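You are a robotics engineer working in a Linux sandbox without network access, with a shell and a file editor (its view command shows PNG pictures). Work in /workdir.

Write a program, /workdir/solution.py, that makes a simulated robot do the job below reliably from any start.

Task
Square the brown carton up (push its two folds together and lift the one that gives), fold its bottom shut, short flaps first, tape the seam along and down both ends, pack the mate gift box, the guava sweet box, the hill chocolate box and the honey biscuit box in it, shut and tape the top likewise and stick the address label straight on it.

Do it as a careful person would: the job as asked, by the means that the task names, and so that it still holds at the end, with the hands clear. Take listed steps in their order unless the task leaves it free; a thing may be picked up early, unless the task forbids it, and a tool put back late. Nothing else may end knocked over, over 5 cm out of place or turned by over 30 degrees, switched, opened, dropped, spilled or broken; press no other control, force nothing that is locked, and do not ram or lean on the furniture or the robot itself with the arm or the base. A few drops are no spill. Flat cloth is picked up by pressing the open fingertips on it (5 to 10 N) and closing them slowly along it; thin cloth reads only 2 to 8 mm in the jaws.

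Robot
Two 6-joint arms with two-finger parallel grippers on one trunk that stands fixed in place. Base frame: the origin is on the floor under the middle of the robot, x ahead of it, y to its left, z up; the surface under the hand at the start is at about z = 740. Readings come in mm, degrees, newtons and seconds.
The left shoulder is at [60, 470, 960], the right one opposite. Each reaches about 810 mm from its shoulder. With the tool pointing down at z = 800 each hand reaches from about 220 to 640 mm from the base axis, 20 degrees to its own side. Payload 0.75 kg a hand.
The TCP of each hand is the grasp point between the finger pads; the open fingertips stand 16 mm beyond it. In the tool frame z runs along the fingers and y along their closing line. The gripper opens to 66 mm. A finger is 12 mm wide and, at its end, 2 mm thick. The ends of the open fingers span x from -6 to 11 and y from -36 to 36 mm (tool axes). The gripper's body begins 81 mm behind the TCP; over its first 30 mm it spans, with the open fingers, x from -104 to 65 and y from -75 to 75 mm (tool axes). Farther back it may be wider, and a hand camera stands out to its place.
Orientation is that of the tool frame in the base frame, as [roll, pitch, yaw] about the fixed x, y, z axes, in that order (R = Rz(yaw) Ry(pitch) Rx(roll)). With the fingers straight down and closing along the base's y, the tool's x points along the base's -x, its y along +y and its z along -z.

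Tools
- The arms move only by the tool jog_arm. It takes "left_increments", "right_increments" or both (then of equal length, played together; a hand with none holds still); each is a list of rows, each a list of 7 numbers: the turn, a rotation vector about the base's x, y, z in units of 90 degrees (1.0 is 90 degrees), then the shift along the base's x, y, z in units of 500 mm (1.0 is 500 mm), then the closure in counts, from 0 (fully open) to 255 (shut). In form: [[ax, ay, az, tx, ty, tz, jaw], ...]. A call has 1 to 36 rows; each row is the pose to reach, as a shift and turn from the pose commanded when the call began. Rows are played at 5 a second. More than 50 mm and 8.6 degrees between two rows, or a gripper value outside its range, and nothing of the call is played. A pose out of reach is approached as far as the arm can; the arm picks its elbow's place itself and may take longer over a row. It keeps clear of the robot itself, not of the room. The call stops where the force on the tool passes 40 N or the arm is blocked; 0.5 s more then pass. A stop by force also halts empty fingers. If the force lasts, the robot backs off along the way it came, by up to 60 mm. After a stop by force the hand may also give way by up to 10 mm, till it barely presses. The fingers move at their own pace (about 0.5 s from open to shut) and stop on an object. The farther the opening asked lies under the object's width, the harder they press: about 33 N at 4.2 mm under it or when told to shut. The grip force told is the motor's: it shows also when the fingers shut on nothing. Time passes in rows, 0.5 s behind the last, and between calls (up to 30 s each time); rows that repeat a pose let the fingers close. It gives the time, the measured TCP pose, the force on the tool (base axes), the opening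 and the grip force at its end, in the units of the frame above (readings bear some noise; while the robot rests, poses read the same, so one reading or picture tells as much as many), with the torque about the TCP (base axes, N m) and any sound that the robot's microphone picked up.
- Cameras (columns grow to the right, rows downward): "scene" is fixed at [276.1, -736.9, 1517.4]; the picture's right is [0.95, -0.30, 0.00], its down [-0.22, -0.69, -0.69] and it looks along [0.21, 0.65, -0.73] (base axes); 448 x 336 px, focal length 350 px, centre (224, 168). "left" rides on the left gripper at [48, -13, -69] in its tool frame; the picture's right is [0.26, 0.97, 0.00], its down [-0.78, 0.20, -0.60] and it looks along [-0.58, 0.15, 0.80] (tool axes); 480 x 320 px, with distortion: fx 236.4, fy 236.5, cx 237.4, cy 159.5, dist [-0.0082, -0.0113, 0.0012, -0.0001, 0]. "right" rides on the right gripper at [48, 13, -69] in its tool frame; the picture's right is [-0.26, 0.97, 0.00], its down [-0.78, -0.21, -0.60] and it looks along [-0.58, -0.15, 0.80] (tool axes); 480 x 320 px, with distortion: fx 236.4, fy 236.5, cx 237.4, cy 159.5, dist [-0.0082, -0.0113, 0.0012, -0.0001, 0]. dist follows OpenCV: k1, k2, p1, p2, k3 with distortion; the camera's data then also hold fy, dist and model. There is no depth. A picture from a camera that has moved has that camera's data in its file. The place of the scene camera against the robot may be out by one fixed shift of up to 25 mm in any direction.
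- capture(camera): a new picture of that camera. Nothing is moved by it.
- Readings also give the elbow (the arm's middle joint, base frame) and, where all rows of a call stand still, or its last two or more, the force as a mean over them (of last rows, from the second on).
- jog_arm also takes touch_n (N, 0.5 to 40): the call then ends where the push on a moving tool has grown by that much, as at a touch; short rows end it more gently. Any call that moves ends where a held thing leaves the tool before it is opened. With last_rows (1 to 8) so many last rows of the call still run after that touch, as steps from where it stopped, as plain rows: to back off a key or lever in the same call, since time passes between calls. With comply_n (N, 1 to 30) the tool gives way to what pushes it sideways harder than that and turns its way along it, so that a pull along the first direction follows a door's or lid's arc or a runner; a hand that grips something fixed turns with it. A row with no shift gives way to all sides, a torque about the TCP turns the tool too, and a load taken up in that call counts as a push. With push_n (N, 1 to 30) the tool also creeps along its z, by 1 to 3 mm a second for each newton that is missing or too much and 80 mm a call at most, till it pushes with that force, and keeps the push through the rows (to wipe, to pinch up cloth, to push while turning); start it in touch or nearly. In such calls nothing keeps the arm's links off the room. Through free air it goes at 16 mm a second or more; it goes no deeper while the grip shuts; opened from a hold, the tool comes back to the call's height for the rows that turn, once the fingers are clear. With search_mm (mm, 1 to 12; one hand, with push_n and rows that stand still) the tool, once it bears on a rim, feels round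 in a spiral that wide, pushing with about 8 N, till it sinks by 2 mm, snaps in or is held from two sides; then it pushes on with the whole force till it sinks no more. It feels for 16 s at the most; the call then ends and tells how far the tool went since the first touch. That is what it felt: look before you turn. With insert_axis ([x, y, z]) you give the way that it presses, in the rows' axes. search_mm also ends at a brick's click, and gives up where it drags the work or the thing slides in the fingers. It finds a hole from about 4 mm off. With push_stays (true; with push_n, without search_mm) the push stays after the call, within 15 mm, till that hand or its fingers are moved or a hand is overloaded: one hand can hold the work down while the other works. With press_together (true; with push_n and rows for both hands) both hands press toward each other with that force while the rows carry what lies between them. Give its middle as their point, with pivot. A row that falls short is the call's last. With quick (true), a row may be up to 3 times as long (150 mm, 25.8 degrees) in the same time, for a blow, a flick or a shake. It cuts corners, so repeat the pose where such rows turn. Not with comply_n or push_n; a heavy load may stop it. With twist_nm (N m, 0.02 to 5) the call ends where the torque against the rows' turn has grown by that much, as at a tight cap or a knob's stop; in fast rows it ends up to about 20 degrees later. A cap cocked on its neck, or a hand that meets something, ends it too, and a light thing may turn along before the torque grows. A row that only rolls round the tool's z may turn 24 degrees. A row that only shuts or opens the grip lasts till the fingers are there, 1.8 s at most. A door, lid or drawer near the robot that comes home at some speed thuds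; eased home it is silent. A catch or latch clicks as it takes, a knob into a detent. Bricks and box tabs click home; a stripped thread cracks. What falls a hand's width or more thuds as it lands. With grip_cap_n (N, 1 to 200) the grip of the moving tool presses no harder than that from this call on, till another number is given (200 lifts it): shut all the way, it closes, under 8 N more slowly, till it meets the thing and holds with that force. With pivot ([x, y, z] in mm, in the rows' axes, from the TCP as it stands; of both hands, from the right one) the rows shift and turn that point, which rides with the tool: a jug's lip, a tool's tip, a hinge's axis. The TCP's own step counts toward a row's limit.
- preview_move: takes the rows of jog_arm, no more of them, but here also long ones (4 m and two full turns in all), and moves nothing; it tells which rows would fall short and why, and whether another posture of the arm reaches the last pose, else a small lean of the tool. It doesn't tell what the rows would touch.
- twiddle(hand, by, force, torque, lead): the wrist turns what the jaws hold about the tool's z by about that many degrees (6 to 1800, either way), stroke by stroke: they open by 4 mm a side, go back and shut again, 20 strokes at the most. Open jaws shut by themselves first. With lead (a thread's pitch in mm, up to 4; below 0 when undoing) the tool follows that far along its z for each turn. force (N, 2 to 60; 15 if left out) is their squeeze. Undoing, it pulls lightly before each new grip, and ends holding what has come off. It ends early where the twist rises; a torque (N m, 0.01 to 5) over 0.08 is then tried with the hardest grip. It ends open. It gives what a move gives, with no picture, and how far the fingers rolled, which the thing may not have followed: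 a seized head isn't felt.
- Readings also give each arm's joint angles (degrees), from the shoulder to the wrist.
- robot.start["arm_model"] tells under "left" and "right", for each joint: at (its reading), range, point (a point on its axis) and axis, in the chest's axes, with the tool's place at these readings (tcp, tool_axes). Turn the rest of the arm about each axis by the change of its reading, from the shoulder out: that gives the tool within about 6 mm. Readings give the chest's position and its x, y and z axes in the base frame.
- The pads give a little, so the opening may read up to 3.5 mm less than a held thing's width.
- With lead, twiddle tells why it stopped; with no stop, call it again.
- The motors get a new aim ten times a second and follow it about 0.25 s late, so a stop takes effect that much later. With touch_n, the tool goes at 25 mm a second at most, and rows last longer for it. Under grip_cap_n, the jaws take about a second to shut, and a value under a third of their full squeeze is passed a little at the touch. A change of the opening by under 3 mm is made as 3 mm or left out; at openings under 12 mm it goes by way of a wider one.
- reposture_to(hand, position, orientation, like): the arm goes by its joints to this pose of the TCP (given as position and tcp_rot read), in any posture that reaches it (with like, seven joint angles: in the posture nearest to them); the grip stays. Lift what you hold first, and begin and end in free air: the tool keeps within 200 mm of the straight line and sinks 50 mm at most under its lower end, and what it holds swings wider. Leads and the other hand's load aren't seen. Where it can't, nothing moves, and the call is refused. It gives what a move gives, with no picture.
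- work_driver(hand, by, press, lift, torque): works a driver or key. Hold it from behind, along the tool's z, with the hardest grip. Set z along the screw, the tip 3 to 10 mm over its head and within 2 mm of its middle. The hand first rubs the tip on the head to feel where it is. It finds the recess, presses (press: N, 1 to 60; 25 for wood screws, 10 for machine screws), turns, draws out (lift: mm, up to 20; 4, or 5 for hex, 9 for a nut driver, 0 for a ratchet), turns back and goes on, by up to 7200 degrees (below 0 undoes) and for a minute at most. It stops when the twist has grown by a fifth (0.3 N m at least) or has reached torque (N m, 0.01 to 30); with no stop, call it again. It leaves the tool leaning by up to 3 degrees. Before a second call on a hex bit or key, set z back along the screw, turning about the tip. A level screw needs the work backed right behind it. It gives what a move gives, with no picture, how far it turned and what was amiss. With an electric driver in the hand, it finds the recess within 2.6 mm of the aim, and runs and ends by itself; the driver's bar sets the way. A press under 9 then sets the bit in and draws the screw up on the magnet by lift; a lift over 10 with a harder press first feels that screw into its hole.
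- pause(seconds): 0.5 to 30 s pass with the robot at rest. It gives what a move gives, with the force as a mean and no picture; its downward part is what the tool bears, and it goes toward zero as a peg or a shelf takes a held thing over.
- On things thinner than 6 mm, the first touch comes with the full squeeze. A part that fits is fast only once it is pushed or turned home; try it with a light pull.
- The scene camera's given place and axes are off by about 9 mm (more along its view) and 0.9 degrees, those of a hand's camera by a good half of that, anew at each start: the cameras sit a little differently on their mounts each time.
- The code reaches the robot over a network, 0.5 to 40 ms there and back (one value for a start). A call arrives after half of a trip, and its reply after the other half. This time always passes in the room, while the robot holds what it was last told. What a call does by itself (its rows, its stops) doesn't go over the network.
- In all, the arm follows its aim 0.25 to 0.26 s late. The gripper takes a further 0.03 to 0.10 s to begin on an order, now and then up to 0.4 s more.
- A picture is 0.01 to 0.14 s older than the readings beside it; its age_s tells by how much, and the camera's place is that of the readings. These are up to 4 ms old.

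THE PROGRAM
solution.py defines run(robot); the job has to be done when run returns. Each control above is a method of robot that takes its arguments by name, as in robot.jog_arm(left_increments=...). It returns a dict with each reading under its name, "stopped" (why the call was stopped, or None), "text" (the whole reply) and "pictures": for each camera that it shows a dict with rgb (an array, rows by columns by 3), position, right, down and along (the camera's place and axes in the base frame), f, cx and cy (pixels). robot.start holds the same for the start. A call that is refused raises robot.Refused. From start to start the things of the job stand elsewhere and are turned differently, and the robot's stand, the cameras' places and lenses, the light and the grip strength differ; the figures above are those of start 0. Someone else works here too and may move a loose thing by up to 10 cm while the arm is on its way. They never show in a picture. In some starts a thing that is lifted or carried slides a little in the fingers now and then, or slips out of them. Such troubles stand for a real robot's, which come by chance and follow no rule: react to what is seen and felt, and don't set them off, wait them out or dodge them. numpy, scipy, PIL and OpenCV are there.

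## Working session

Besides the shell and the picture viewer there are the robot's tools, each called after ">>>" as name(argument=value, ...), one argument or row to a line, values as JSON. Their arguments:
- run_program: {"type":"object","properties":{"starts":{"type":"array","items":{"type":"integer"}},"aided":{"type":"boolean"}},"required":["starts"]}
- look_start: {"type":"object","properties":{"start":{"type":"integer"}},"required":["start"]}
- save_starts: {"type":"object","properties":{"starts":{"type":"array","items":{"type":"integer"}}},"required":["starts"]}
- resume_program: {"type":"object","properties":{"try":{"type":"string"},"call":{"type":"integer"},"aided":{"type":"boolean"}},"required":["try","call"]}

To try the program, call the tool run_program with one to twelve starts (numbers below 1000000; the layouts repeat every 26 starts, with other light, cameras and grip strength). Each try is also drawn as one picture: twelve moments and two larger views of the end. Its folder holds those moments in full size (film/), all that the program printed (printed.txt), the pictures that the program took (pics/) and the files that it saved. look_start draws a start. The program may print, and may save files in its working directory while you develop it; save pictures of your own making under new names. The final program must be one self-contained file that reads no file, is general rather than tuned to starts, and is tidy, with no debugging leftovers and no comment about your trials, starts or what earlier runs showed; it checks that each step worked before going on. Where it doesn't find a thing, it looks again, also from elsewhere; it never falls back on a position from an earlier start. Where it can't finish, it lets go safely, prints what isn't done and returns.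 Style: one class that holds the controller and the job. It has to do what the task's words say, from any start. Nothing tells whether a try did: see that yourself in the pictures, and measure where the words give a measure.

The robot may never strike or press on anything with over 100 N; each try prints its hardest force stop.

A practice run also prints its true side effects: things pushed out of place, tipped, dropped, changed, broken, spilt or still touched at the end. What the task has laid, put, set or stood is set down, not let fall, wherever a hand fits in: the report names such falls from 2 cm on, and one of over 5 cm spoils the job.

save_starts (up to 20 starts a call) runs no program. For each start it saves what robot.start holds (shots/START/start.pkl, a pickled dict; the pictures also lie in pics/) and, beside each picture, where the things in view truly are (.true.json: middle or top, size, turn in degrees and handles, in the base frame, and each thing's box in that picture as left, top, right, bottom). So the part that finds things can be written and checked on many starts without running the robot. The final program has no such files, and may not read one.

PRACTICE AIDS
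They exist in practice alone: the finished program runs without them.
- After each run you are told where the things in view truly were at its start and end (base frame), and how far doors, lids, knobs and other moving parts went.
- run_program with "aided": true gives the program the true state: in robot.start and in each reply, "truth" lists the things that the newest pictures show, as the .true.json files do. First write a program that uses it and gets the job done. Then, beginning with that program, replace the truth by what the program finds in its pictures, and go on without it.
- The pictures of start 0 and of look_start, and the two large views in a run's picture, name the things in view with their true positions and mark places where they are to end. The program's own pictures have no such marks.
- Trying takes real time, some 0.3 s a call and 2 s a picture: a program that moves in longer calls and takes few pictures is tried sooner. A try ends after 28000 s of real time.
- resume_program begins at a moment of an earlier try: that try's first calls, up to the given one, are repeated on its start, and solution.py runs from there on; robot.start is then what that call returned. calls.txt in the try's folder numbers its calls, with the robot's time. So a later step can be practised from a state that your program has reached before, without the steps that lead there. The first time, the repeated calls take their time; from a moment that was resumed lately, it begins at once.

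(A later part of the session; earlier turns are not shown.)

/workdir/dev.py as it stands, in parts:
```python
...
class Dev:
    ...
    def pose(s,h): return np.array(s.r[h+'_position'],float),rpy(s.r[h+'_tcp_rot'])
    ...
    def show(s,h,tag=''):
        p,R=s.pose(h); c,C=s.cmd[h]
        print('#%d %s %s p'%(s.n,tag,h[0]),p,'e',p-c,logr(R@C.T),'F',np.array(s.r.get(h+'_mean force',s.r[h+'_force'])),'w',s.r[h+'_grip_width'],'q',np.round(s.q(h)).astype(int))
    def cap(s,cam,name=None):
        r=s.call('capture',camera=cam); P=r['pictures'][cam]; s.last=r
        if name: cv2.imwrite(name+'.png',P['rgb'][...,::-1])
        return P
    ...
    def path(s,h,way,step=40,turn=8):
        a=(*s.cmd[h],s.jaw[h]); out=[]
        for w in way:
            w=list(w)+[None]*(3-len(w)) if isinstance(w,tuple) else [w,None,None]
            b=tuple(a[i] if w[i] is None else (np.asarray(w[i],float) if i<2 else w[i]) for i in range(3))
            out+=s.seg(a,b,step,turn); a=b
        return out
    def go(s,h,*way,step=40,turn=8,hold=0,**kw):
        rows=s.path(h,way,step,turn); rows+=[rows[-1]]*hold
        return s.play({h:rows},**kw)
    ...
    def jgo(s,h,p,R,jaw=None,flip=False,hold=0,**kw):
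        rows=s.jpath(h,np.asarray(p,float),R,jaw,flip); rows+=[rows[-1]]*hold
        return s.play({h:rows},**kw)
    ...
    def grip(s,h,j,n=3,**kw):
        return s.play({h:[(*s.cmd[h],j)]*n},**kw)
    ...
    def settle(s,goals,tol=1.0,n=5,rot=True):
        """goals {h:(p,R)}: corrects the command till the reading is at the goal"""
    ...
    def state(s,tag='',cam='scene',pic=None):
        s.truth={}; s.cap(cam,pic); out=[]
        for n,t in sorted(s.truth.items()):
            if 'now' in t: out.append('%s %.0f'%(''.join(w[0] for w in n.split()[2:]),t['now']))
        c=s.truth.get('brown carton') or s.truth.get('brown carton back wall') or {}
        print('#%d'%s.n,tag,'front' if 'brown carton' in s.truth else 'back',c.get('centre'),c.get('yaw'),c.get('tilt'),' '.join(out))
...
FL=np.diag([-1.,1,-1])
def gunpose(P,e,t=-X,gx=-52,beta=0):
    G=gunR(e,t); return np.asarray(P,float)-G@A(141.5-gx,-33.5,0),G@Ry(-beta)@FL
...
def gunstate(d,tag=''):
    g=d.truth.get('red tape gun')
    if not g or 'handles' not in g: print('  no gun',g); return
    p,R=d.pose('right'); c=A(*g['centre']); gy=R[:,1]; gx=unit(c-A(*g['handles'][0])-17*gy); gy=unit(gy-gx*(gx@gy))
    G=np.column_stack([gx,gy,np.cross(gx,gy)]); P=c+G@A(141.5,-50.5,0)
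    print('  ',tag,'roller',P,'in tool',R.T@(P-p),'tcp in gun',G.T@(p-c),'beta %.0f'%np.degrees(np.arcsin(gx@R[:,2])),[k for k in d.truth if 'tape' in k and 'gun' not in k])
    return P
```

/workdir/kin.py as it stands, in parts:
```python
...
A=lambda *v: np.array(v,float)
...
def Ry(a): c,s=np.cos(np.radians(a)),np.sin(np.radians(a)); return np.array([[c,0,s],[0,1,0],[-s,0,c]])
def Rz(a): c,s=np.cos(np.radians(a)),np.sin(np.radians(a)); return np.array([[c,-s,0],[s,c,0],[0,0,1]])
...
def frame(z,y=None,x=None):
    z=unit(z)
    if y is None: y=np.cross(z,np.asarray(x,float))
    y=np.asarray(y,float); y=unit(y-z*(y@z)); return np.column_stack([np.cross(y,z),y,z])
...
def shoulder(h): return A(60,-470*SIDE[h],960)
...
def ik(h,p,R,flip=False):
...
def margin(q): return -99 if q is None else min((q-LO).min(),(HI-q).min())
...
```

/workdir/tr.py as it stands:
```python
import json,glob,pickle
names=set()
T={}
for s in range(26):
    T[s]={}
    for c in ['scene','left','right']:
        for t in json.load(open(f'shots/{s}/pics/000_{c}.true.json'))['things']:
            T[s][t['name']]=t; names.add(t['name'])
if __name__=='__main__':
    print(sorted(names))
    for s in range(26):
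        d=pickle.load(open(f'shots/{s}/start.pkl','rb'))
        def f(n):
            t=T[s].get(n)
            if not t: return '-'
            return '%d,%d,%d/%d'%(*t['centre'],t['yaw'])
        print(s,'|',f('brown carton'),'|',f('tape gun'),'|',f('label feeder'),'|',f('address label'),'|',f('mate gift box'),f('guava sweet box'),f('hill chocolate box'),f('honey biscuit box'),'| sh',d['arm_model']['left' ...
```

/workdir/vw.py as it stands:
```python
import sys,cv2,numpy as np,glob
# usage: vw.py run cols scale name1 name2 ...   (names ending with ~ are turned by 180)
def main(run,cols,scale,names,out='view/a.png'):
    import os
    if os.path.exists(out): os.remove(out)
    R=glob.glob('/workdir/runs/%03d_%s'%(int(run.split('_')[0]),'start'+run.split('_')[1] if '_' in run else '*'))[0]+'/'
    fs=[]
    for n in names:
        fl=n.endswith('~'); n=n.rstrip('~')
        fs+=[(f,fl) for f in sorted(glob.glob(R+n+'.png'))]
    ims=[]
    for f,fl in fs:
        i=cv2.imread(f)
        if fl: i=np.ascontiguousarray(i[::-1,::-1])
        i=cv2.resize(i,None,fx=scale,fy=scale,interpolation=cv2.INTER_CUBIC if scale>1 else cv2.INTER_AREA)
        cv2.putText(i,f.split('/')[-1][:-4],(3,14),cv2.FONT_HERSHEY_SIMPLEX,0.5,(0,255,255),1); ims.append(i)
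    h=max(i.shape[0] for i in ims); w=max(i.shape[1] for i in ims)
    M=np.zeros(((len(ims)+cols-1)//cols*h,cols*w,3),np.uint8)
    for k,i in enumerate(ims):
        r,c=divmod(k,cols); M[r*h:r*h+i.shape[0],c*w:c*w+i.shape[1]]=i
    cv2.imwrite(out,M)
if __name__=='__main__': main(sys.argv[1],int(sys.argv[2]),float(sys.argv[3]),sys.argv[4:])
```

```bash
cd /workdir && cat > /tmp/r.py <<'EOF'
import sys; sys.path.insert(0,'/workdir')
from dev import *
from scipy.optimize import brentq
c,n=A(387,-115,929),Rz(80)@X; l=np.cross(Z,n)
gp=lambda s,z,e,o=0: gunpose(c+s*l+z*Z+o*n,e,l,beta=36)
for s,z in [(s,0) for s in range(-80,180,20)]+[(160,-30),(160,-60)]:
    f=lambda e: np.cos(np.radians(ik('right',*gp(s,z,e))[3]))
    e=brentq(f,15,70); print(s,z,round(e),np.round(ik('right',*gp(s,z,e))))
print('mirror')
for yaw,c in ((80,A(387,-115,929)),(45,A(385,-95,929)),(45,A(385,-95,846)),(20,A(385,-150,929)),(20,A(385,-150,846))):
  n=Rz(yaw)@X; l=np.cross(Z,n); print(yaw,c)
  for s,z,e in ((-136,-60,90),(-136,0,90),(-120,12,60),(-120,12,45),(0,12,45),(120,12,45),(136,-60,45),(136,-60,30)):
    p,R=gunpose(c+s*l+z*Z,e,l,beta=62); R=R@Rz(180); q=ik('right',p,R); print('  ',s,z,e,p,None if q is None else np.round(q),round(margin(q)),round(np.linalg.norm(p-200*R[:,2]-shoulder('right'))))
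EOF
python3 /tmp/r.py
```

```text
-80 0 40 [  53.  -12.  124.  -90.    2. -145.]
-60 0 40 [  57.  -14.  126.  -90.    6. -144.]
-40 0 39 [  62.  -15.  127.  -90.   10. -142.]
-20 0 39 [  66.  -16.  128.  -90.   15. -141.]
0 0 38 [  71.  -17.  130.  -90.   19. -139.]
20 0 38 [  76.  -17.  130.  -90.   24. -138.]
40 0 37 [  82.  -17.  131.  -90.   30. -136.]
60 0 36 [  87.  -16.  131.  -90.   35. -135.]
80 0 35 [  93.  -15.  131.  -90.   41. -133.]
100 0 33 [  99.  -13.  130.  -90.   46. -131.]
120 0 31 [ 104.  -10.  130.  -90.   52. -130.]
140 0 29 [ 109.   -7.  128.  -90.   58. -129.]
160 0 26 [ 114.   -2.  127.  -90.   63. -128.]
160 -30 32 [ 111.   -4.  129.  -90.   58. -123.]
160 -60 39 [ 106.   -6.  131.  -90.   50. -118.]
mirror
80 [ 387. -115.  929.]
   -136 -60 90 [ 553.9 -144.4 1062.5] [ 26.  43.  27.  22.  92. -50.] -6 600
   -136 0 90 [ 553.9 -144.4 1122.5] None -99 630
   -120 12 60 [ 438.5 -124.1 1125.3] [ 44.   5.  80.  -6.  55. -42.] 47 499
   -120 12 45 [ 393.8 -116.2 1101.5] [ 55.  -3. 100. -35.  41. -18.] 67 435
   0 12 45 [ 275.6  -95.4 1101.5] [ 76.  -8. 106. -47.  54.   3.] 72 411
   120 12 45 [ 157.4  -74.5 1101.5] [ 97.  -6. 103. -51.  70.  19.] 56 422
   136 -60 45 [ 141.6  -71.7 1029.5] [100.  -1. 112. -56.  64.  32.] 62 385
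   136 -60 30 [104.5 -65.2 994.8] [110.   9. 113. -68.  75.  45.] 51 381
45 [385. -95. 929.]
   -136 -60 90 [ 504.9 -214.9 1062.5] [ 27.  12.  78.  10.  63. -21.] 45 507
   -136 0 90 [ 504.9 -214.9 1122.5] [ 27.  14.  64.   9.  75. -19.] 31 542
   -120 12 60 [ 422.  -132.  1125.3] [ 55.  10.  74. -33.  73.   6.] 41 517
   -120 12 45 [ 389.9  -99.9 1101.5] [ 66.  14.  78. -51.  76.  17.] 45 505
   0 12 45 [ 305.   -15.  1101.5] [ 79.  26.  59. -51.  91.  20.] 26 554
   120 12 45 [ 220.1   69.9 1101.5] None -99 622
   136 -60 45 [ 208.8   81.2 1029.5] [ 91.  57.  17. -54. 106.  18.] -16 605
   136 -60 30 [182.2 107.8 994.8] None -99 634
45 [385. -95. 846.]
   -136 -60 90 [ 504.9 -214.9  979.5] [ 27.  15.  91.  11.  48. -24.] 55 466
   -136 0 90 [ 504.9 -214.9 1039.5] [ 27.  13.  82.  10.  59. -22.] 49 494
   -120 12 60 [ 422.  -132.  1042.3] [ 55.  10.  89. -37.  60.  16.] 56 470
   -120 12 45 [ 389.9  -99.9 1018.5] [ 66.  16.  91. -55.  67.  29.] 54 467
   0 12 45 [ 305.   -15.  1018.5] [ 79.  27.  74. -52.  81.  32.] 41 519
   120 12 45 [ 220.1   69.9 1018.5] [ 89.  48.  37. -52.  99.  26.] 4 591
   136 -60 45 [208.8  81.2 946.5] [ 91.  52.  42. -51.  94.  34.] 9 584
   136 -60 30 [182.2 107.8 911.8] None -99 623
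20 [ 385. -150.  929.]
   -136 -60 90 [ 443.  -309.3 1062.5] [ 24.  -7. 102.  -2.  57.   4.] 69 426
   -136 0 90 [ 443.  -309.3 1122.5] [24. -7. 90. -2. 69.  4.] 57 467
   -120 12 60 [ 402.9 -199.1 1125.3] [ 55.   6.  78. -39.  86.  27.] 40 505
   -120 12 45 [ 387.3 -156.4 1101.5] [ 64.  17.  74. -51.  95.  30.] 31 518
   0 12 45 [ 346.3  -43.7 1101.5] [ 73.  43.  31. -54. 113.  22.] -2 597
   120 12 45 [ 305.3   69.1 1101.5] None -99 688
   136 -60 45 [ 299.8   84.1 1029.5] None -99 677
   136 -60 30 [286.9 119.5 994.8] None -99 717
20 [ 385. -150.  846.]
   -136 -60 90 [ 443.  -309.3  979.5] [ 24.  -4. 114.  -3.  41.   5.] 64 377
   -136 0 90 [ 443.  -309.3 1039.5] [ 24.  -6. 106.  -2.  53.   4.] 72 411
   -120 12 60 [ 402.9 -199.1 1042.3] [ 55.   7.  93. -41.  74.  37.] 52 457
   -120 12 45 [ 387.3 -156.4 1018.5] [ 64.  19.  86. -51.  86.  41.] 40 481
   0 12 45 [ 346.3  -43.7 1018.5] [ 73.  39.  54. -50. 101.  37.] 21 565
   120 12 45 [ 305.3   69.1 1018.5] None -99 661
   136 -60 45 [299.8  84.1 946.5] None -99 658
   136 -60 30 [286.9 119.5 911.8] None -99 708
```

```bash
cd /workdir && cat > solution.py <<'EOF'
import sys; sys.path.insert(0,'/workdir')
from dev import *
def run(robot):
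    d=Dev(robot,(53,131)); d.lax=1
    h='right'
    d.go('left',(d.pose('left')[0]-Z*18,d.pose('left')[1]),quiet=True)
    G=Rz(33); c=A(469,-462,769); p=c+G@A(-52,-17,0); R=G@Ry(-36)@FL@Rz(180)
    d.jgo(h,p+Z*130,R,60,quiet=True); d.settle({h:(p+Z*60,R)},n=2); d.cap(h,'a0')
    d.go(h,d.c(h)-Z*58,step=15); d.settle({h:(p+2*Z,R)},n=1); d.show(h)
    d.grip(h,255,n=5); d.cap(h,'a1'); gunstate(d)
    d.go(h,d.c(h)+Z*100,step=10,hold=2); d.cap(h,'a2'); gunstate(d)
    d.go(h,d.c(h)+Z*150,step=15,hold=3); d.cap(h,'a3'); gunstate(d); d.cap('scene','a4')
EOF
python3 dry.py 13 53 131
```

```text
DRY: out of reach in call 1 left [320. -93. 927.] [ 71.  52.  34. -18.  80.  56.]
calls 12 time 18 pics 5
```

>>> resume_program(
  try="053_start13",
  call=131,
  aided=true,
)

```text
start 13: the program ran to its end; ended at 193 s after 14 calls; force stops 0; side effects: parcel back bottom is still touched; parcel front bottom is still touched; parcel gun is still touched; picture: runs/056_start13/film.png
truly, at the start (base frame, mm): brown carton middle [417.0, -67.0, 742.0], turned -90.0 degrees; mate gift box middle [360.0, 134.0, 760.0], turned 50.0 degrees; brown carton inside top [372.0, -67.0, 828.0], turned -90.0 degrees; guava sweet box middle [309.0, 264.0, 757.0], turned -138.0 degrees; hill chocolate box middle [490.0, 172.0, 753.0], turned -16.0 degrees; honey biscuit box middle [434.0, 314.0, 760.0], turned -30.0 degrees; address label middle [613.0, 115.0, 815.0], turned -76.0 degrees; brown carton left bottom flap middle [327.0, -31.0, 749.0], turned to 0.0 degrees (shut 90.0, open 0.0); brown carton front bottom flap middle [323.0, -66.0, 742.0], turned to 0.0 degrees (shut 90.0, open 0.0); brown carton left wall middle [417.0, -32.0, 749.0],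 turned to 2.0 degrees (shut 90.0, open 0.0); brown carton left top flap middle [507.0, -32.0, 749.0], turned to 0.0 degrees (shut 90.0, open 0.0); brown carton back bottom flap middle [322.0, -236.0, 752.0], turned to 0.0 degrees (shut 90.0, open 0.0); brown carton front top flap middle [510.0, -68.0, 742.0], turned to 0.0 degrees (shut 90.0, open 0.0); brown carton back wall middle [416.0, -237.0, 752.0], turned to 178.0 degrees (shut 90.0, open 0.0); brown carton back top flap middle [509.0, -237.0, 752.0], turned to 0.0 degrees (shut 90.0, open 0.0); label feeder middle [638.0, 121.0, 777.0], turned -76.0 degrees
truly, at the end (base frame, mm): brown carton middle [372.0, -199.0, 876.0], turned -10.0 degrees; mate gift box middle [360.0, 134.0, 760.0], turned 50.0 degrees; brown carton inside top [387.0, -114.0, 921.0], turned -10.0 degrees; guava sweet box middle [309.0, 264.0, 757.0], turned -138.0 degrees; hill chocolate box middle [490.0, 172.0, 753.0], turned -16.0 degrees; honey biscuit box middle [434.0, 314.0, 760.0], turned -30.0 degrees; address label middle [613.0, 115.0, 815.0], turned -76.0 degrees; brown carton left bottom flap middle [308.0, -98.0, 923.0], turned to 90.0 degrees (shut 90.0, open 0.0); brown carton back bottom flap middle [392.0, -70.0, 928.0], turned to 88.5 degrees (shut 90.0, open 0.0); red tape gun middle [468.0, -463.0, 989.0], turned 32.0 degrees; brown carton front bottom flap middle [379.0, -156.0, 927.0], turned to 90.3 degrees (shut 90.0, open 0.0); brown carton left wall middle [266.0, -91.0, 876.0], turned to 91.1 degrees (shut 90.0, open 0.0); brown carton back wall middle [399.0, -27.0, 876.0], turned to 88.9 degrees (shut 90.0, open 0.0); brown carton right bottom flap middle [463.0, -128.0, 921.0], turned to 93.1 degrees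 (shut 90.0, open 0.0); brown carton left top flap middle [266.0, -91.0, 786.0], turned to -0.0 degrees (shut 90.0, open 0.0); brown carton back top flap middle [400.0, -24.0, 783.0], turned to -4.3 degrees (shut 90.0, open 0.0)
truly, parts that move: brown carton left bottom flap turns from 90 (shut) to 0 (open) degrees: 0 at the start, 0 to 90 on the way, 90 at the end; brown carton front bottom flap turns from 90 (shut) to 0 (open) degrees: 0 at the start, 0 to 90.3 on the way, 90.3 at the end; brown carton left wall turns from 90 (shut) to 0 (open) degrees: 2 at the start, 2 to 91.1 on the way, 91.1 at the end; brown carton left top flap turns from 90 (shut) to 0 (open) degrees: 0 at the start, 0 to 0 on the way, -0 at the end; brown carton back bottom flap turns from 90 (shut) to 0 (open) degrees: 0 at the start, 0 to 88.5 on the way, 88.5 at the end; brown carton front top flap turns from 90 (shut) to 0 (open) degrees: 0 at the start, 0 to 5.1 on the way, 5.1 at the end; brown carton back wall turns from 90 (shut) to 0 (open) degrees: 178 at the start, 88.9 to 178 on the way, 88.9 at the end; brown carton back top flap turns from 90 (shut) to 0 (open) degrees: 0 at the start, -4.4 to 0 on the way, -4.3 at the end
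#137  r p [ 432.4 -503.9  768.9] e [-1.9  3.4  3.5] [0.6 1.  1.8] F [-1.   0.9  3. ] w 49.9 q [-20  24 133  93  28  40]
#138  r p [ 432.7 -503.9  768.7] e [-3.9  4.1  1.2] [0.8 1.2 1.6] F [-3.5  0.9  2.2] w 49.9 q [-20  24 133  93  28  40]
#139  r p [ 433.2 -505.   768.7] e [-3.4  3.   1.2] [0.4 1.1 1.8] F [-2.   0.6  1.1] w 21.9 q [-20  24 133  93  28  40]
    roller [ 515.9 -318.3  768.9] in tool [ 138.8 -111.8   99.7] tcp in gun [-56.7  -1.3   0.3] beta 34 []
#141  r p [ 427.6 -503.7  856.2] e [ -9.    4.3 -11.3] [0.6 2.8 2.1] F [ 0.5  0.2 -8.7] w 21.9 q [-20   8 132  59  33  78]
    roller [ 505.7 -320.   807. ] in tool [ 107.9 -109.9  136.2] tcp in gun [-58.5  -2.8   3.2] beta 49 []
#143  r p [ 432.3 -506.  1003.3] e [ -4.3   2.  -14.2] [0.7 3.2 2.3] F [ 1.   0.2 -8.1] w 21.9 q [-20  -8 117  34  55 111]
    roller [ 508.4 -322.8  953. ] in tool [ 106.3 -109.8  136. ] tcp in gun [-57.5  -3.    3.5] beta 49 []
```

```bash
cd /workdir && sed -i "s/gy=R\[:,1\]; gx=unit/gy=R[:,1]*-np.sign(R[:,0]@(c-p)); gx=unit/" dev.py && python3 vw.py 56 3 1.3 a0 a1 a2 a3 a4; tail -2 runs/056_start13/calls.txt
```

```text
144 192.9 s capture
145 192.9 s capture
```

View /workdir/view/a.png

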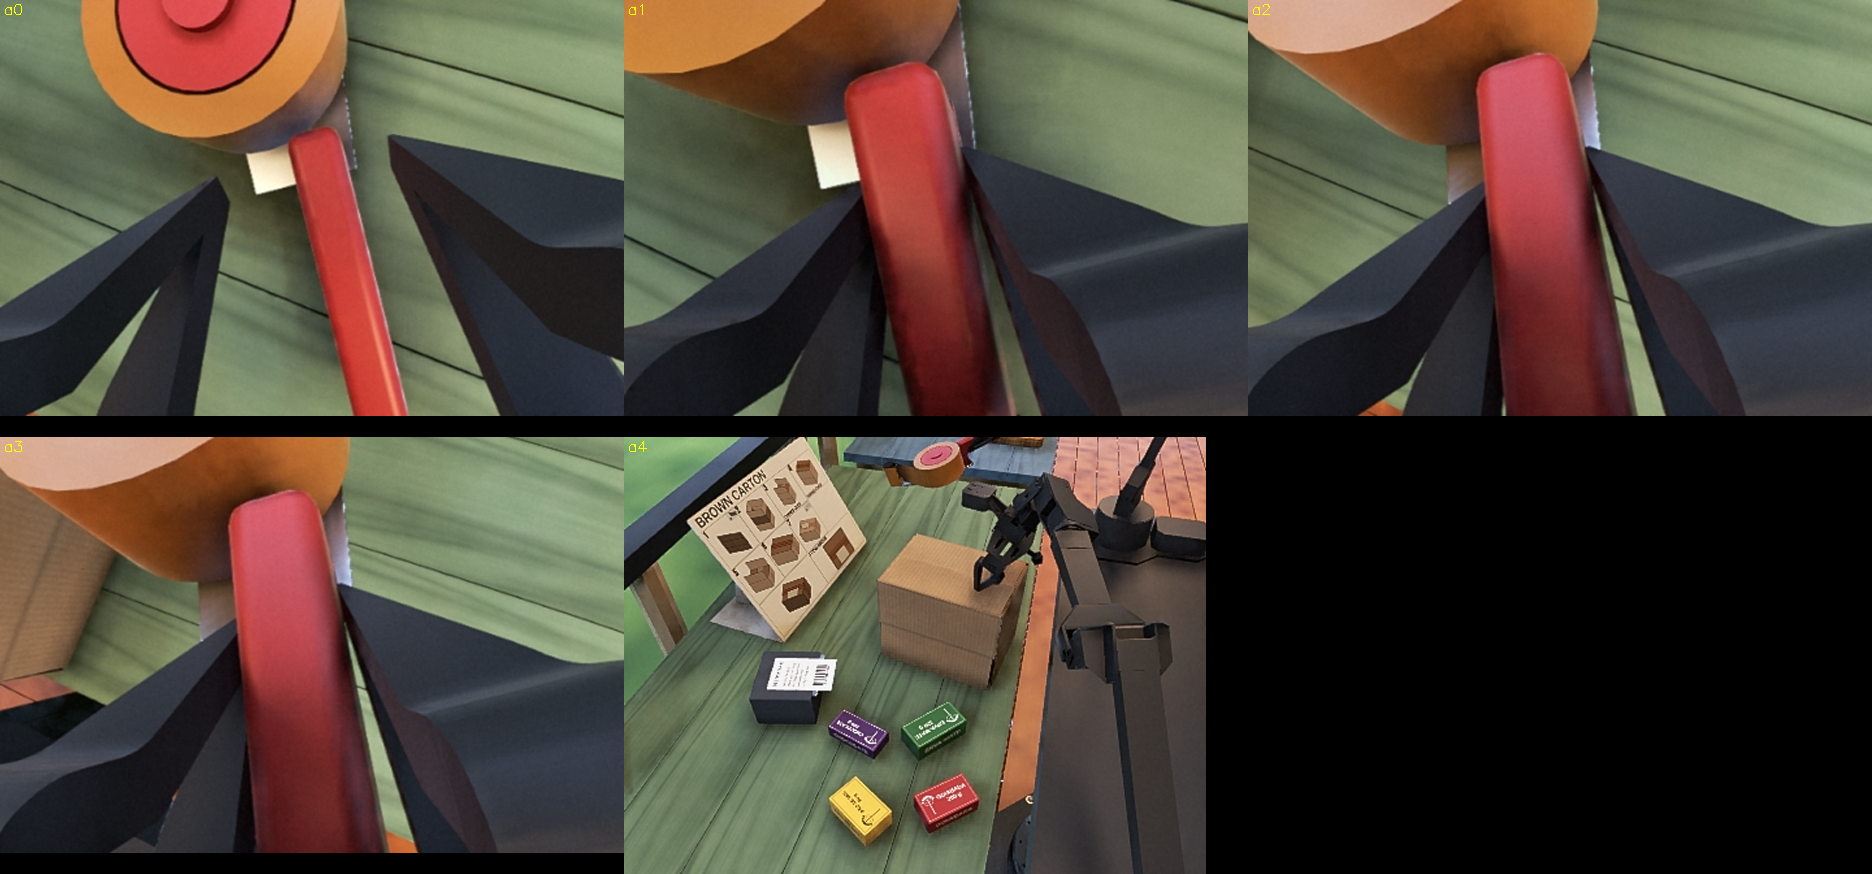

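```bash
cd /workdir && cat > solution.py <<'EOF'
import sys; sys.path.insert(0,'/workdir')
from dev import *
def run(robot):
    d=Dev(robot,(56,145)); d.lax=1
    h='right'
    c,n=A(387,-114,929),Rz(80)@X; l=np.cross(Z,n); B=np.array([l,n,Z])
    def gp(s,z,e,o=0):
        p,R=gunpose(c+s*l+z*Z+o*n,e,l,beta=50,gx=-57); return p,R@Rz(180)
    def st(tag,cam='right'):
        d.state(tag,cam,pic=tag); P=gunstate(d); d.show(h); print('   M',d.r['right_moment'],None if P is None else B@(P-c))
    d.jgo(h,*gp(-150,-10,85,-110),quiet=True); d.go(h,gp(-150,-30,86),hold=2,quiet=True); st('a0')
    d.go(h,gp(-120,-30,86),step=8,quiet=True); st('a1')
    d.go(h,gp(-115,10,80),gp(-105,25,70),gp(-80,15,60),step=8,turn=3,quiet=True); st('a2')
    d.go(h,gp(-30,0,55),step=8,quiet=True); st('a3')
    d.go('left',d.c('left')+Z*35+n*30,d.c('left')+Z*70+n*90,quiet=True); st('a4','scene')
    RL=frame(-Z-n*1.0,x=Z); p=c+l*20+n*70-RL[:,2]*16
    d.jgo('left',p+Z*45,RL,150,quiet=True); d.go('left',p-Z*18,step=10); st('a5','left')
    d.go(h,gp(40,-3,50),step=8,quiet=True); st('b0','left')
    d.go(h,gp(120,-3,42),step=8,quiet=True); st('b1','scene')
    d.go(h,gp(150,-3,38),step=8,quiet=True); st('b2','scene')
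EOF
python3 dry.py 13 56 145
```

```text
calls 20 time 30 pics 9
```

>>> resume_program(
  try="056_start13",
  call=145,
  aided=true,
)

```text
start 13: the program ran to its end; ended at 224 s after 20 calls; force stops 0; side effects: parcel back bottom is still touched; parcel gun is still touched; picture: runs/057_start13/film.png
truly, at the start (base frame, mm): brown carton middle [417.0, -67.0, 742.0], turned -90.0 degrees; mate gift box middle [360.0, 134.0, 760.0], turned 50.0 degrees; brown carton inside top [372.0, -67.0, 828.0], turned -90.0 degrees; guava sweet box middle [309.0, 264.0, 757.0], turned -138.0 degrees; hill chocolate box middle [490.0, 172.0, 753.0], turned -16.0 degrees; honey biscuit box middle [434.0, 314.0, 760.0], turned -30.0 degrees; address label middle [613.0, 115.0, 815.0], turned -76.0 degrees; brown carton left bottom flap middle [327.0, -31.0, 749.0], turned to 0.0 degrees (shut 90.0, open 0.0); brown carton front bottom flap middle [323.0, -66.0, 742.0], turned to 0.0 degrees (shut 90.0, open 0.0); brown carton left wall middle [417.0, -32.0, 749.0], turned to 2.0 degrees (shut 90.0, open 0.0); brown carton left top flap middle [507.0, -32.0, 749.0], turned to 0.0 degrees (shut 90.0, open 0.0); brown carton back bottom flap middle [322.0, -236.0, 752.0], turned to 0.0 degrees (shut 90.0, open 0.0); brown carton front top flap middle [510.0, -68.0, 742.0], turned to 0.0 degrees (shut 90.0, open 0.0); brown carton back wall middle [416.0, -237.0, 752.0], turned to 178.0 degrees (shut 90.0, open 0.0); brown carton back top flap middle [509.0, -237.0, 752.0], turned to 0.0 degrees (shut 90.0, open 0.0); label feeder middle [638.0, 121.0, 777.0], turned -76.0 degrees
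truly, at the end (base frame, mm): mate gift box middle [360.0, 134.0, 760.0], turned 50.0 degrees; brown carton inside top [349.0, -102.0, 921.0], turned -14.0 degrees; guava sweet box middle [309.0, 264.0, 757.0], turned -138.0 degrees; hill chocolate box middle [490.0, 172.0, 753.0], turned -16.0 degrees; honey biscuit box middle [434.0, 314.0, 760.0], turned -30.0 degrees; address label middle [613.0, 115.0, 815.0], turned -76.0 degrees; brown carton back bottom flap middle [356.0, -59.0, 927.0], turned to 90.3 degrees (shut 90.0, open 0.0); brown carton back wall middle [367.0, -17.0, 876.0], turned to 89.0 degrees (shut 90.0, open 0.0); red tape gun middle [162.0, -76.0, 1060.0], turned -10.0 degrees; brown carton front bottom flap middle [338.0, -144.0, 927.0], turned to 90.3 degrees (shut 90.0, open 0.0); brown carton left bottom flap middle [271.0, -81.0, 923.0], turned to 90.0 degrees (shut 90.0, open 0.0); brown carton back top flap middle [367.0, -14.0, 783.0], turned to -3.6 degrees (shut 90.0, open 0.0); brown carton left wall middle [229.0, -72.0, 876.0], turned to 91.1 degrees (shut 90.0, open 0.0); brown carton left top flap middle [229.0, -72.0, 786.0], turned to -0.1 degrees (shut 90.0, open 0.0); label feeder middle [638.0, 121.0, 777.0], turned -76.0 degrees
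truly, parts that move: brown carton left bottom flap turns from 90 (shut) to 0 (open) degrees: 0 at the start, 0 to 91.3 on the way, 90 at the end; brown carton front bottom flap turns from 90 (shut) to 0 (open) degrees: 0 at the start, 0 to 90.4 on the way, 90.3 at the end; brown carton left wall turns from 90 (shut) to 0 (open) degrees: 2 at the start, 2 to 91.1 on the way, 91.1 at the end; brown carton left top flap turns from 90 (shut) to 0 (open) degrees: 0 at the start, -0.1 to 0 on the way, -0.1 at the end; brown carton back bottom flap turns from 90 (shut) to 0 (open) degrees: 0 at the start, 0 to 90.3 on the way, 90.3 at the end; brown carton front top flap turns from 90 (shut) to 0 (open) degrees: 0 at the start, 0 to 5 on the way, 5 at the end; brown carton back wall turns from 90 (shut) to 0 (open) degrees: 178 at the start, 88.9 to 178 on the way, 89 at the end; brown carton back top flap turns from 90 (shut) to 0 (open) degrees: 0 at the start, -5.9 to 1.3 on the way, -3.6 at the end
] F [6.6 5.5 2.7] w 21.9 q [ 45  -2  93   3  42 -48]
   M [-0.11, -0.04, 0.01] [-90.    0.4  12.2]
   ['heard: rip']
#154 a3 back [388.0, -32.0, 881.0] None None bbf 90 btf -6 bw 89 fbf 90 lbf 91 ltf -0 lw 91 rbf 93 rw 91
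    roller [ 454.8 -137.   947.3] in tool [121.9  35.5 152.9] tcp in gun [-54.3 -16.4  -2. ] beta 52 []
#154  r p [ 363.  -121.3 1122.9] e [ 31.6 -17.1  12.1] [-0.2 -3.2 -3.7] F [16.7  3.  10.1] w 21.6 q [ 54 -10 105 -19  34 -26]
   M [0.0, -0.14, -0.08] [-70.8 -10.8  18.3]
   ['heard: rip']
#156 a4 back [369.0, -9.0, 876.0] None None bbf 90 btf 1 bw 89 fbf 90 lbf 90 ltf -0 lw 91 rbf 93 rw 91
    roller [ 432.  -120.   940.4] in tool [122.7  32.3 152.6] tcp in gun [-54.  -15.9  -0.8] beta 51 []
#156  r p [ 339.9 -106.  1115.7] e [ 8.5 -1.8  4.9] [-0.8 -2.2 -0.5] F [2.1 3.1 3.9] w 22.1 q [ 57 -10 106 -19  35 -26]
   M [-0.04, -0.49, 0.02] [-45.4   1.9  11.4]
#158  l p [381.4 -35.4 948.6] e [-0.  -5.  26.3] [-1.5  0.9  0.4] F [-2.3  2.8 16.4] w 25.8 q [ 46  34  74  48  52 103]
#159 a5 back [367.0, -16.0, 876.0] None None bbf 90 btf -3 bw 89 fbf 90 lbf 90 ltf -0 lw 91
    roller [ 427.8 -123.   939.6] in tool [126.1  31.5 149.7] tcp in gun [-53.7 -16.   -0.3] beta 50 []
#159  r p [ 336.  -104.4 1114.3] e [ 4.6 -0.2  3.5] [-1.1 -2.2  0.1] F [1.5 1.3 3.8] w 21.9 q [ 58 -10 106 -19  35 -26]
   M [-0.21, -0.44, -0.04] [-41.7  -1.7  10.6]
   ['heard: rip, rip']
#161 b0 back [367.0, -17.0, 876.0] None None bbf 90 btf -4 bw 89 fbf 90 lbf 90 ltf -0 lw 91
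    roller [ 363.2 -110.2  939.9] in tool [125.5  27.7 149.8] tcp in gun [-52.8 -15.9  -0.4] beta 50 []
#161  r p [ 253.4  -88.1 1102.4] e [6.2 1.3 2.8] [-1.7 -2.4  0.5] F [3.7 3.6 4.5] w 22.1 q [ 76 -14 113 -45  41   3]
   M [-0.12, -0.61, 0.08] [24.1 -0.4 10.9]
   ['heard: rip, rip']
#163 b1 back [367.0, -17.0, 876.0] None None bbf 90 btf -4 bw 89 fbf 90 lbf 90 ltf -0 lw 91
    roller [ 281.1 -100.6  940.1] in tool [126.6  27.7 148.4] tcp in gun [-52.4 -15.6  -0.2] beta 50 []
#163  r p [ 150.8  -73.3 1085.3] e [ 5.2 -1.9  1.6] [-1.6 -2.3  0.2] F [ 1.7 -4.5  1.5] w 22.1 q [ 99 -10 115 -64  58  27]
   M [-0.15, -0.42, 0.14] [106.6  -5.2  11.1]
#165 b2 back [367.0, -17.0, 876.0] None None bbf 90 btf -4 bw 89 fbf 90 lbf 90 ltf -0 lw 91
    roller [252.  -93.5 941. ] in tool [123.8  27.1 149.4] tcp in gun [-51.3 -15.9  -0.2] beta 50 []
#165  r p [ 111.   -67.1 1074.4] e [ 5.5 -2.7 -0.2] [-2.  -2.7  0.4] F [ 3.  -4.7  0.3] w 22.1 q [107  -5 115 -68  66  33]
   M [-0.23, -0.53, 0.14] [136.5  -3.3  12. ]
```

```bash
cd /workdir && cut -c1-200 runs/057_start13/printed.txt | head -22; python3 vw.py 57 3 1.3 a0 a1 a2 a3 a4 a5 b0 b1 b2
```

```text
#148 a0 back [399.0, -28.0, 876.0] None None bbf 89 btf -4 bw 89 fbf 90 lbf 90 ltf -0 lw 91 rbf 93 rw 91
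    roller [ 530.2 -139.1  885. ] in tool [122.   37.9 155.6] tcp in gun [-56.7 -15.3  -3.4] beta 53 []
#148  r p [ 554.3 -143.6 1084.8] e [  0.3  -0.2 -14.6] [-1.7  0.5  0. ] F [-11.2  -4.7  -8.9] w 21.9 q [ 24  33  45  30  77 -58]
   M [0.13, 0.01, 0.03] [-145.4    0.2  -44. ]
#150 a1 back [399.0, -28.0, 876.0] None None bbf 89 btf -4 bw 89 fbf 90 lbf 90 ltf -0 lw 91 rbf 93 rw 91
    roller [ 519.7 -147.   874.9] in tool [124.   33.4 154.9] tcp in gun [-56.6 -15.4  -3.1] beta 52 []
#150  r p [ 539.1 -147.  1075.2] e [ 14.6  -8.8 -24.2] [-2.4  0.3 -1.2] F [16.8  4.2 -0.1] w 21.9 q [ 25  28  56  29  72 -59]
   M [0.06, -0.33, 0.02] [-136.4   -9.4  -54.1]
   ['heard: rip, rip']
#152 a2 back [399.0, -28.0, 876.0] None None bbf 90 btf -4 bw 89 fbf 90 lbf 90 ltf -0 lw 91 rbf 93 rw 91
    roller [ 475.7 -129.2  941.2] in tool [123.6  30.2 152.9] tcp in gun [-54.4 -16.   -2.6] beta 52 []
#152  r p [ 402.5 -114.8 1125.6] e [ 5.9  0.9 -7.1] [-1.8 -0.5  0.2] F [6.6 5.5 2.7] w 21.9 q [ 45  -2  93   3  42 -48]
   M [-0.11, -0.04, 0.01] [-90.    0.4  12.2]
   ['heard: rip']
#154 a3 back [388.0, -32.0, 881.0] None None bbf 90 btf -6 bw 89 fbf 90 lbf 91 ltf -0 lw 91 rbf 93 rw 91
    roller [ 454.8 -137.   947.3] in tool [121.9  35.5 152.9] tcp in gun [-54.3 -16.4  -2. ] beta 52 []
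#154  r p [ 363.  -121.3 1122.9] e [ 31.6 -17.1  12.1] [-0.2 -3.2 -3.7] F [16.7  3.  10.1] w 21.6 q [ 54 -10 105 -19  34 -26]
   M [0.0, -0.14, -0.08] [-70.8 -10.8  18.3]
   ['heard: rip']
#156 a4 back [369.0, -9.0, 876.0] None None bbf 90 btf 1 bw 89 fbf 90 lbf 90 ltf -0 lw 91 rbf 93 rw 91
    roller [ 432.  -120.   940.4] in tool [122.7  32.3 152.6] tcp in gun [-54.  -15.9  -0.8] beta 51 []
#156  r p [ 339.9 -106.  1115.7] e [ 8.5 -1.8  4.9] [-0.8 -2.2 -0.5] F [2.1 3.1 3.9] w 22.1 q [ 57 -10 106 -19  35 -26]
```

View /workdir/view/a.png

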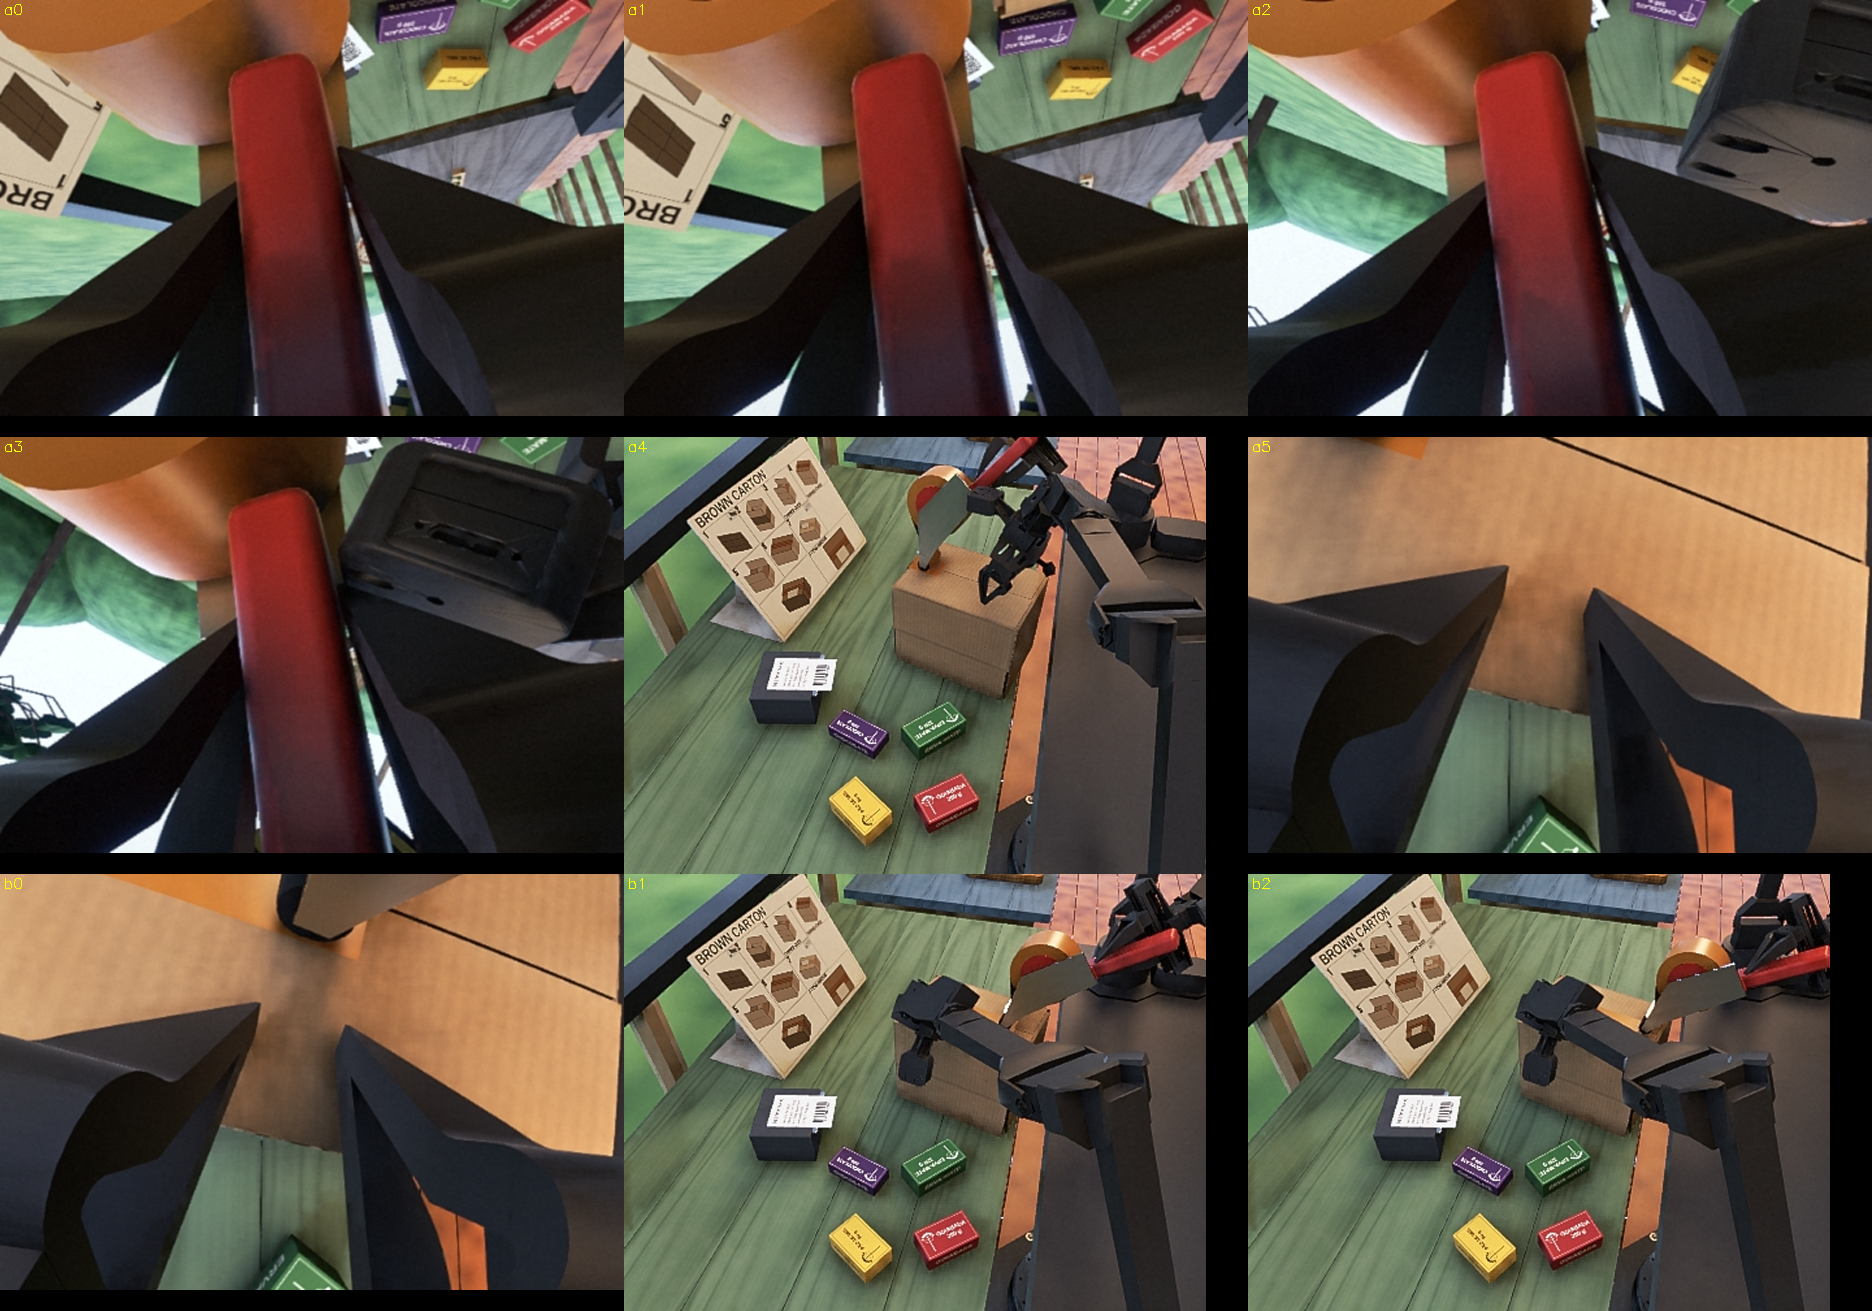

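```bash
cd /workdir && cat > solution.py <<'EOF'
import sys; sys.path.insert(0,'/workdir')
from dev import *
def run(robot):
    d=Dev(robot,(57,165)); d.lax=1
    h='right'
    c,n=A(349,-102,929),Rz(76)@X; l=np.cross(Z,n); B=np.array([l,n,Z])
    def gp(s,z,e,o=0):
        p,R=gunpose(c+s*l+z*Z+o*n,e,l,beta=50,gx=-52); return p,R@Rz(180)
    def st(tag,cam='scene'):
        d.state(tag,cam,pic=tag); P=gunstate(d); d.show(h); print('   M',d.r['right_moment'],None if P is None else B@(P-c))
    d.go(h,gp(148,-3,38),step=8,quiet=True); st('a0')
    d.go(h,gp(150,-20,35),gp(125,-35,32),step=8,quiet=True); st('a1')
    d.go(h,gp(118,-70,32),step=8,quiet=True); st('a2')
    for e in (42,52,62):
        d.go(h,gp(118,-72,e),step=8,turn=3,quiet=True); st('b%d'%e)
    d.go(h,gp(170,-60,62),step=8,turn=3,quiet=True); st('c0')
EOF
python3 dry.py 13 57 165
```

```text
calls 14 time 12 pics 7
```

>>> resume_program(
  try="057_start13",
  call=165,
  aided=true,
)

```text
start 13: the program ran to its end; ended at 236 s after 14 calls; force stops 0; side effects: parcel back bottom is still touched; parcel gun is still touched; picture: runs/058_start13/film.png
truly, at the start (base frame, mm): brown carton middle [417.0, -67.0, 742.0], turned -90.0 degrees; mate gift box middle [360.0, 134.0, 760.0], turned 50.0 degrees; brown carton inside top [372.0, -67.0, 828.0], turned -90.0 degrees; guava sweet box middle [309.0, 264.0, 757.0], turned -138.0 degrees; hill chocolate box middle [490.0, 172.0, 753.0], turned -16.0 degrees; honey biscuit box middle [434.0, 314.0, 760.0], turned -30.0 degrees; address label middle [613.0, 115.0, 815.0], turned -76.0 degrees; brown carton left bottom flap middle [327.0, -31.0, 749.0], turned to 0.0 degrees (shut 90.0, open 0.0); brown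 carton front bottom flap middle [323.0, -66.0, 742.0], turned to 0.0 degrees (shut 90.0, open 0.0); brown carton left wall middle [417.0, -32.0, 749.0], turned to 2.0 degrees (shut 90.0, open 0.0); brown carton left top flap middle [507.0, -32.0, 749.0], turned to 0.0 degrees (shut 90.0, open 0.0); brown carton back bottom flap middle [322.0, -236.0, 752.0], turned to 0.0 degrees (shut 90.0, open 0.0); brown carton front top flap middle [510.0, -68.0, 742.0], turned to 0.0 degrees (shut 90.0, open 0.0); brown carton back wall middle [416.0, -237.0, 752.0], turned to 178.0 degrees (shut 90.0, open 0.0); brown carton back top flap middle [509.0, -237.0, 752.0], turned to 0.0 degrees (shut 90.0, open 0.0); label feeder middle [638.0, 121.0, 777.0], turned -76.0 degrees
truly, at the end (base frame, mm): mate gift box middle [360.0, 134.0, 760.0], turned 50.0 degrees; brown carton inside top [357.0, -100.0, 921.0], turned -13.0 degrees; guava sweet box middle [309.0, 264.0, 757.0], turned -138.0 degrees; hill chocolate box middle [490.0, 172.0, 753.0], turned -16.0 degrees; honey biscuit box middle [434.0, 314.0, 760.0], turned -30.0 degrees; address label middle [613.0, 115.0, 815.0], turned -76.0 degrees; brown carton back bottom flap middle [363.0, -57.0, 927.0], turned to 90.3 degrees (shut 90.0, open 0.0); brown carton back wall middle [373.0, -15.0, 876.0], turned to 89.0 degrees (shut 90.0, open 0.0); red tape gun middle [161.0, -60.0, 1003.0], turned -12.0 degrees; brown carton right bottom flap middle [432.0, -118.0, 921.0], turned to 93.2 degrees (shut 90.0, open 0.0); brown carton front bottom flap middle [347.0, -143.0, 927.0], turned to 90.3 degrees (shut 90.0, open 0.0); brown carton left bottom flap middle [279.0, -81.0, 923.0], turned to 90.0 degrees (shut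 90.0, open 0.0); brown carton right wall middle [474.0, -127.0, 876.0], turned to 91.0 degrees (shut 90.0, open 0.0); brown carton back top flap middle [373.0, -14.0, 783.0], turned to -0.5 degrees (shut 90.0, open 0.0); brown carton left top flap middle [236.0, -72.0, 787.0], turned to -0.1 degrees (shut 90.0, open 0.0); label feeder middle [638.0, 121.0, 777.0], turned -76.0 degrees
truly, parts that move: brown carton left bottom flap turns from 90 (shut) to 0 (open) degrees: 0 at the start, 0 to 91.3 on the way, 90 at the end; brown carton front bottom flap turns from 90 (shut) to 0 (open) degrees: 0 at the start, 0 to 90.4 on the way, 90.3 at the end; brown carton left wall turns from 90 (shut) to 0 (open) degrees: 2 at the start, 2 to 91.1 on the way, 91 at the end; brown carton left top flap turns from 90 (shut) to 0 (open) degrees: 0 at the start, -0.1 to 0 on the way, -0.1 at the end; brown carton back bottom flap turns from 90 (shut) to 0 (open) degrees: 0 at the start, 0 to 90.3 on the way, 90.3 at the end; brown carton front top flap turns from 90 (shut) to 0 (open) degrees: 0 at the start, 0 to 0 on the way, 0 at the end; brown carton back wall turns from 90 (shut) to 0 (open) degrees: 178 at the start, 88.9 to 178 on the way, 89 at the end; brown carton back top flap turns from 90 (shut) to 0 (open) degrees: 0 at the start, -5.9 to 1.3 on the way, -0.5 at the end
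3 rw 91
    roller [204.2 -70.7 915.2] in tool [121.1  43.3 149.1] tcp in gun [-52.3 -15.8  -0.4] beta 51 []
#167  r p [  78.8  -37.6 1063.3] e [ 1.3 -3.3 -8.2] [-2.3 -1.4  0. ] F [ 2.8 -5.4 -4.8] w 21.9 q [111   4 105 -65  72  36]
   M [0.11, 0.21, 0.16] [148.1  -4.7 -13.8]
#169 a1 front [328.0, -186.0, 876.0] -14.0 90 bbf 90 btf -4 bw 89 fbf 90 lbf 90 lw 91 rbf 93 rw 91
    roller [214.  -70.2 881.3] in tool [120.4  46.2 148.1] tcp in gun [-51.8 -15.8   0. ] beta 51 []
#169  r p [  79.9  -37.2 1020.9] e [-5.8 -0.8 -4. ] [-1.3  0.   0.2] F [-2.3  0.  -0.3] w 21.9 q [112   9 110 -71  71  44]
   M [0.06, 0.56, -0.08] [138.6  -1.8 -47.7]
#171 a2 front [328.0, -186.0, 876.0] -14.0 90 bbf 90 btf -4 bw 89 fbf 90 lbf 90 ltf -0 rbf 93 rw 91
    roller [215.4 -70.4 844.2] in tool [120.   50.9 147.4] tcp in gun [-52.2 -15.6  -0.5] beta 51 []
#171  r p [ 84.2 -39.1 987.5] e [-8.3 -1.1 -2.4] [-1.1 -0.   0.5] F [-5.5 -0.7 -1.2] w 22.3 q [111  11 114 -74  69  51]
   M [0.03, 0.65, -0.21] [137.3  -1.7 -84.8]
#173 b42 front [329.0, -187.0, 876.0] -14.0 90 bbf 90 btf -4 bw 89 fbf 90 lbf 90 ltf -0 rbf 93 rw 91
    roller [212.4 -68.5 837.7] in tool [120.6  52.  148.1] tcp in gun [-53.2 -15.2  -0.6] beta 51 []
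#173  r p [ 104.1  -42.  1001.3] e [-12.6   2.1 -10.1] [-2.  -1.1  1.4] F [-6.7  4.5 -5.2] w 22.3 q [106   5 115 -69  61  46]
   M [0.14, 0.26, -0.12] [140.7  -0.5 -91.3]
#175 b52 front [333.0, -186.0, 876.0] -13.0 90 bbf 90 btf -2 bw 89 fbf 90 lbf 90 ltf -0 rbf 93 rw 91
    roller [200.2 -64.9 842.5] in tool [122.5  51.6 146.8] tcp in gun [-53.3 -15.1  -0.1] beta 50 []
#175  r p [ 122.6  -46.1 1023.7] e [-21.9   4.9  -6.4] [-1.4 -0.6  2.9] F [-9.4  1.8 -2.2] w 22.3 q [100  -2 115 -59  52  39]
   M [0.09, 0.36, -0.16] [153.3  -0.  -86.5]
#177 b62 front [337.0, -185.0, 876.0] -13.0 90 bbf 90 btf -0 bw 89 fbf 90 lbf 90 ltf -0 rbf 93 rw 91
    roller [190.  -59.7 849.1] in tool [123.5  51.4 146.7] tcp in gun [-53.8 -14.8  -0. ] beta 50 []
#177  r p [ 145.6  -50.4 1042.4] e [-29.5   8.2  -1.2] [-0.3 -0.2  3.6] F [-12.2   2.1   1.5] w 22.3 q [ 92  -7 114 -45  44  27]
   M [0.05, 0.57, -0.13] [164.5   2.6 -79.9]
#179 c0 front [337.0, -185.0, 876.0] -13.0 90 bbf 90 btf -0 bw 89 fbf 90 lbf 90 ltf -0 rbf 93 rw 91
    roller [172.4 -62.2 853.2] in tool [117.   53.2 151.7] tcp in gun [-54.3 -15.6  -0.8] beta 52 []
#179  r p [ 125.8  -51.  1046.2] e [ 1.2 -4.9 -9.4] [-2.4 -0.9 -0.5] F [ 1.5 -6.8 -6.2] w 22.5 q [ 97  -5 111 -46  53  32]
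   M [0.07, 0.27, 0.07] [181.   -4.1 -75.8]
```

```bash
cd /workdir && python3 -c "
import cv2,numpy as np,glob
fs=sorted(glob.glob('runs/058_start13/[abc]*.png'))
ims=[cv2.resize(cv2.imread(f)[20:220,250:448],None,fx=2.4,fy=2.4,interpolation=cv2.INTER_CUBIC) for f in fs]
ims+=[ims[0]*0]*(8-len(ims))
cv2.imwrite('view/a.png',np.vstack([np.hstack(ims[:4]),np.hstack(ims[4:])]))"
```

```text
(no output)
```

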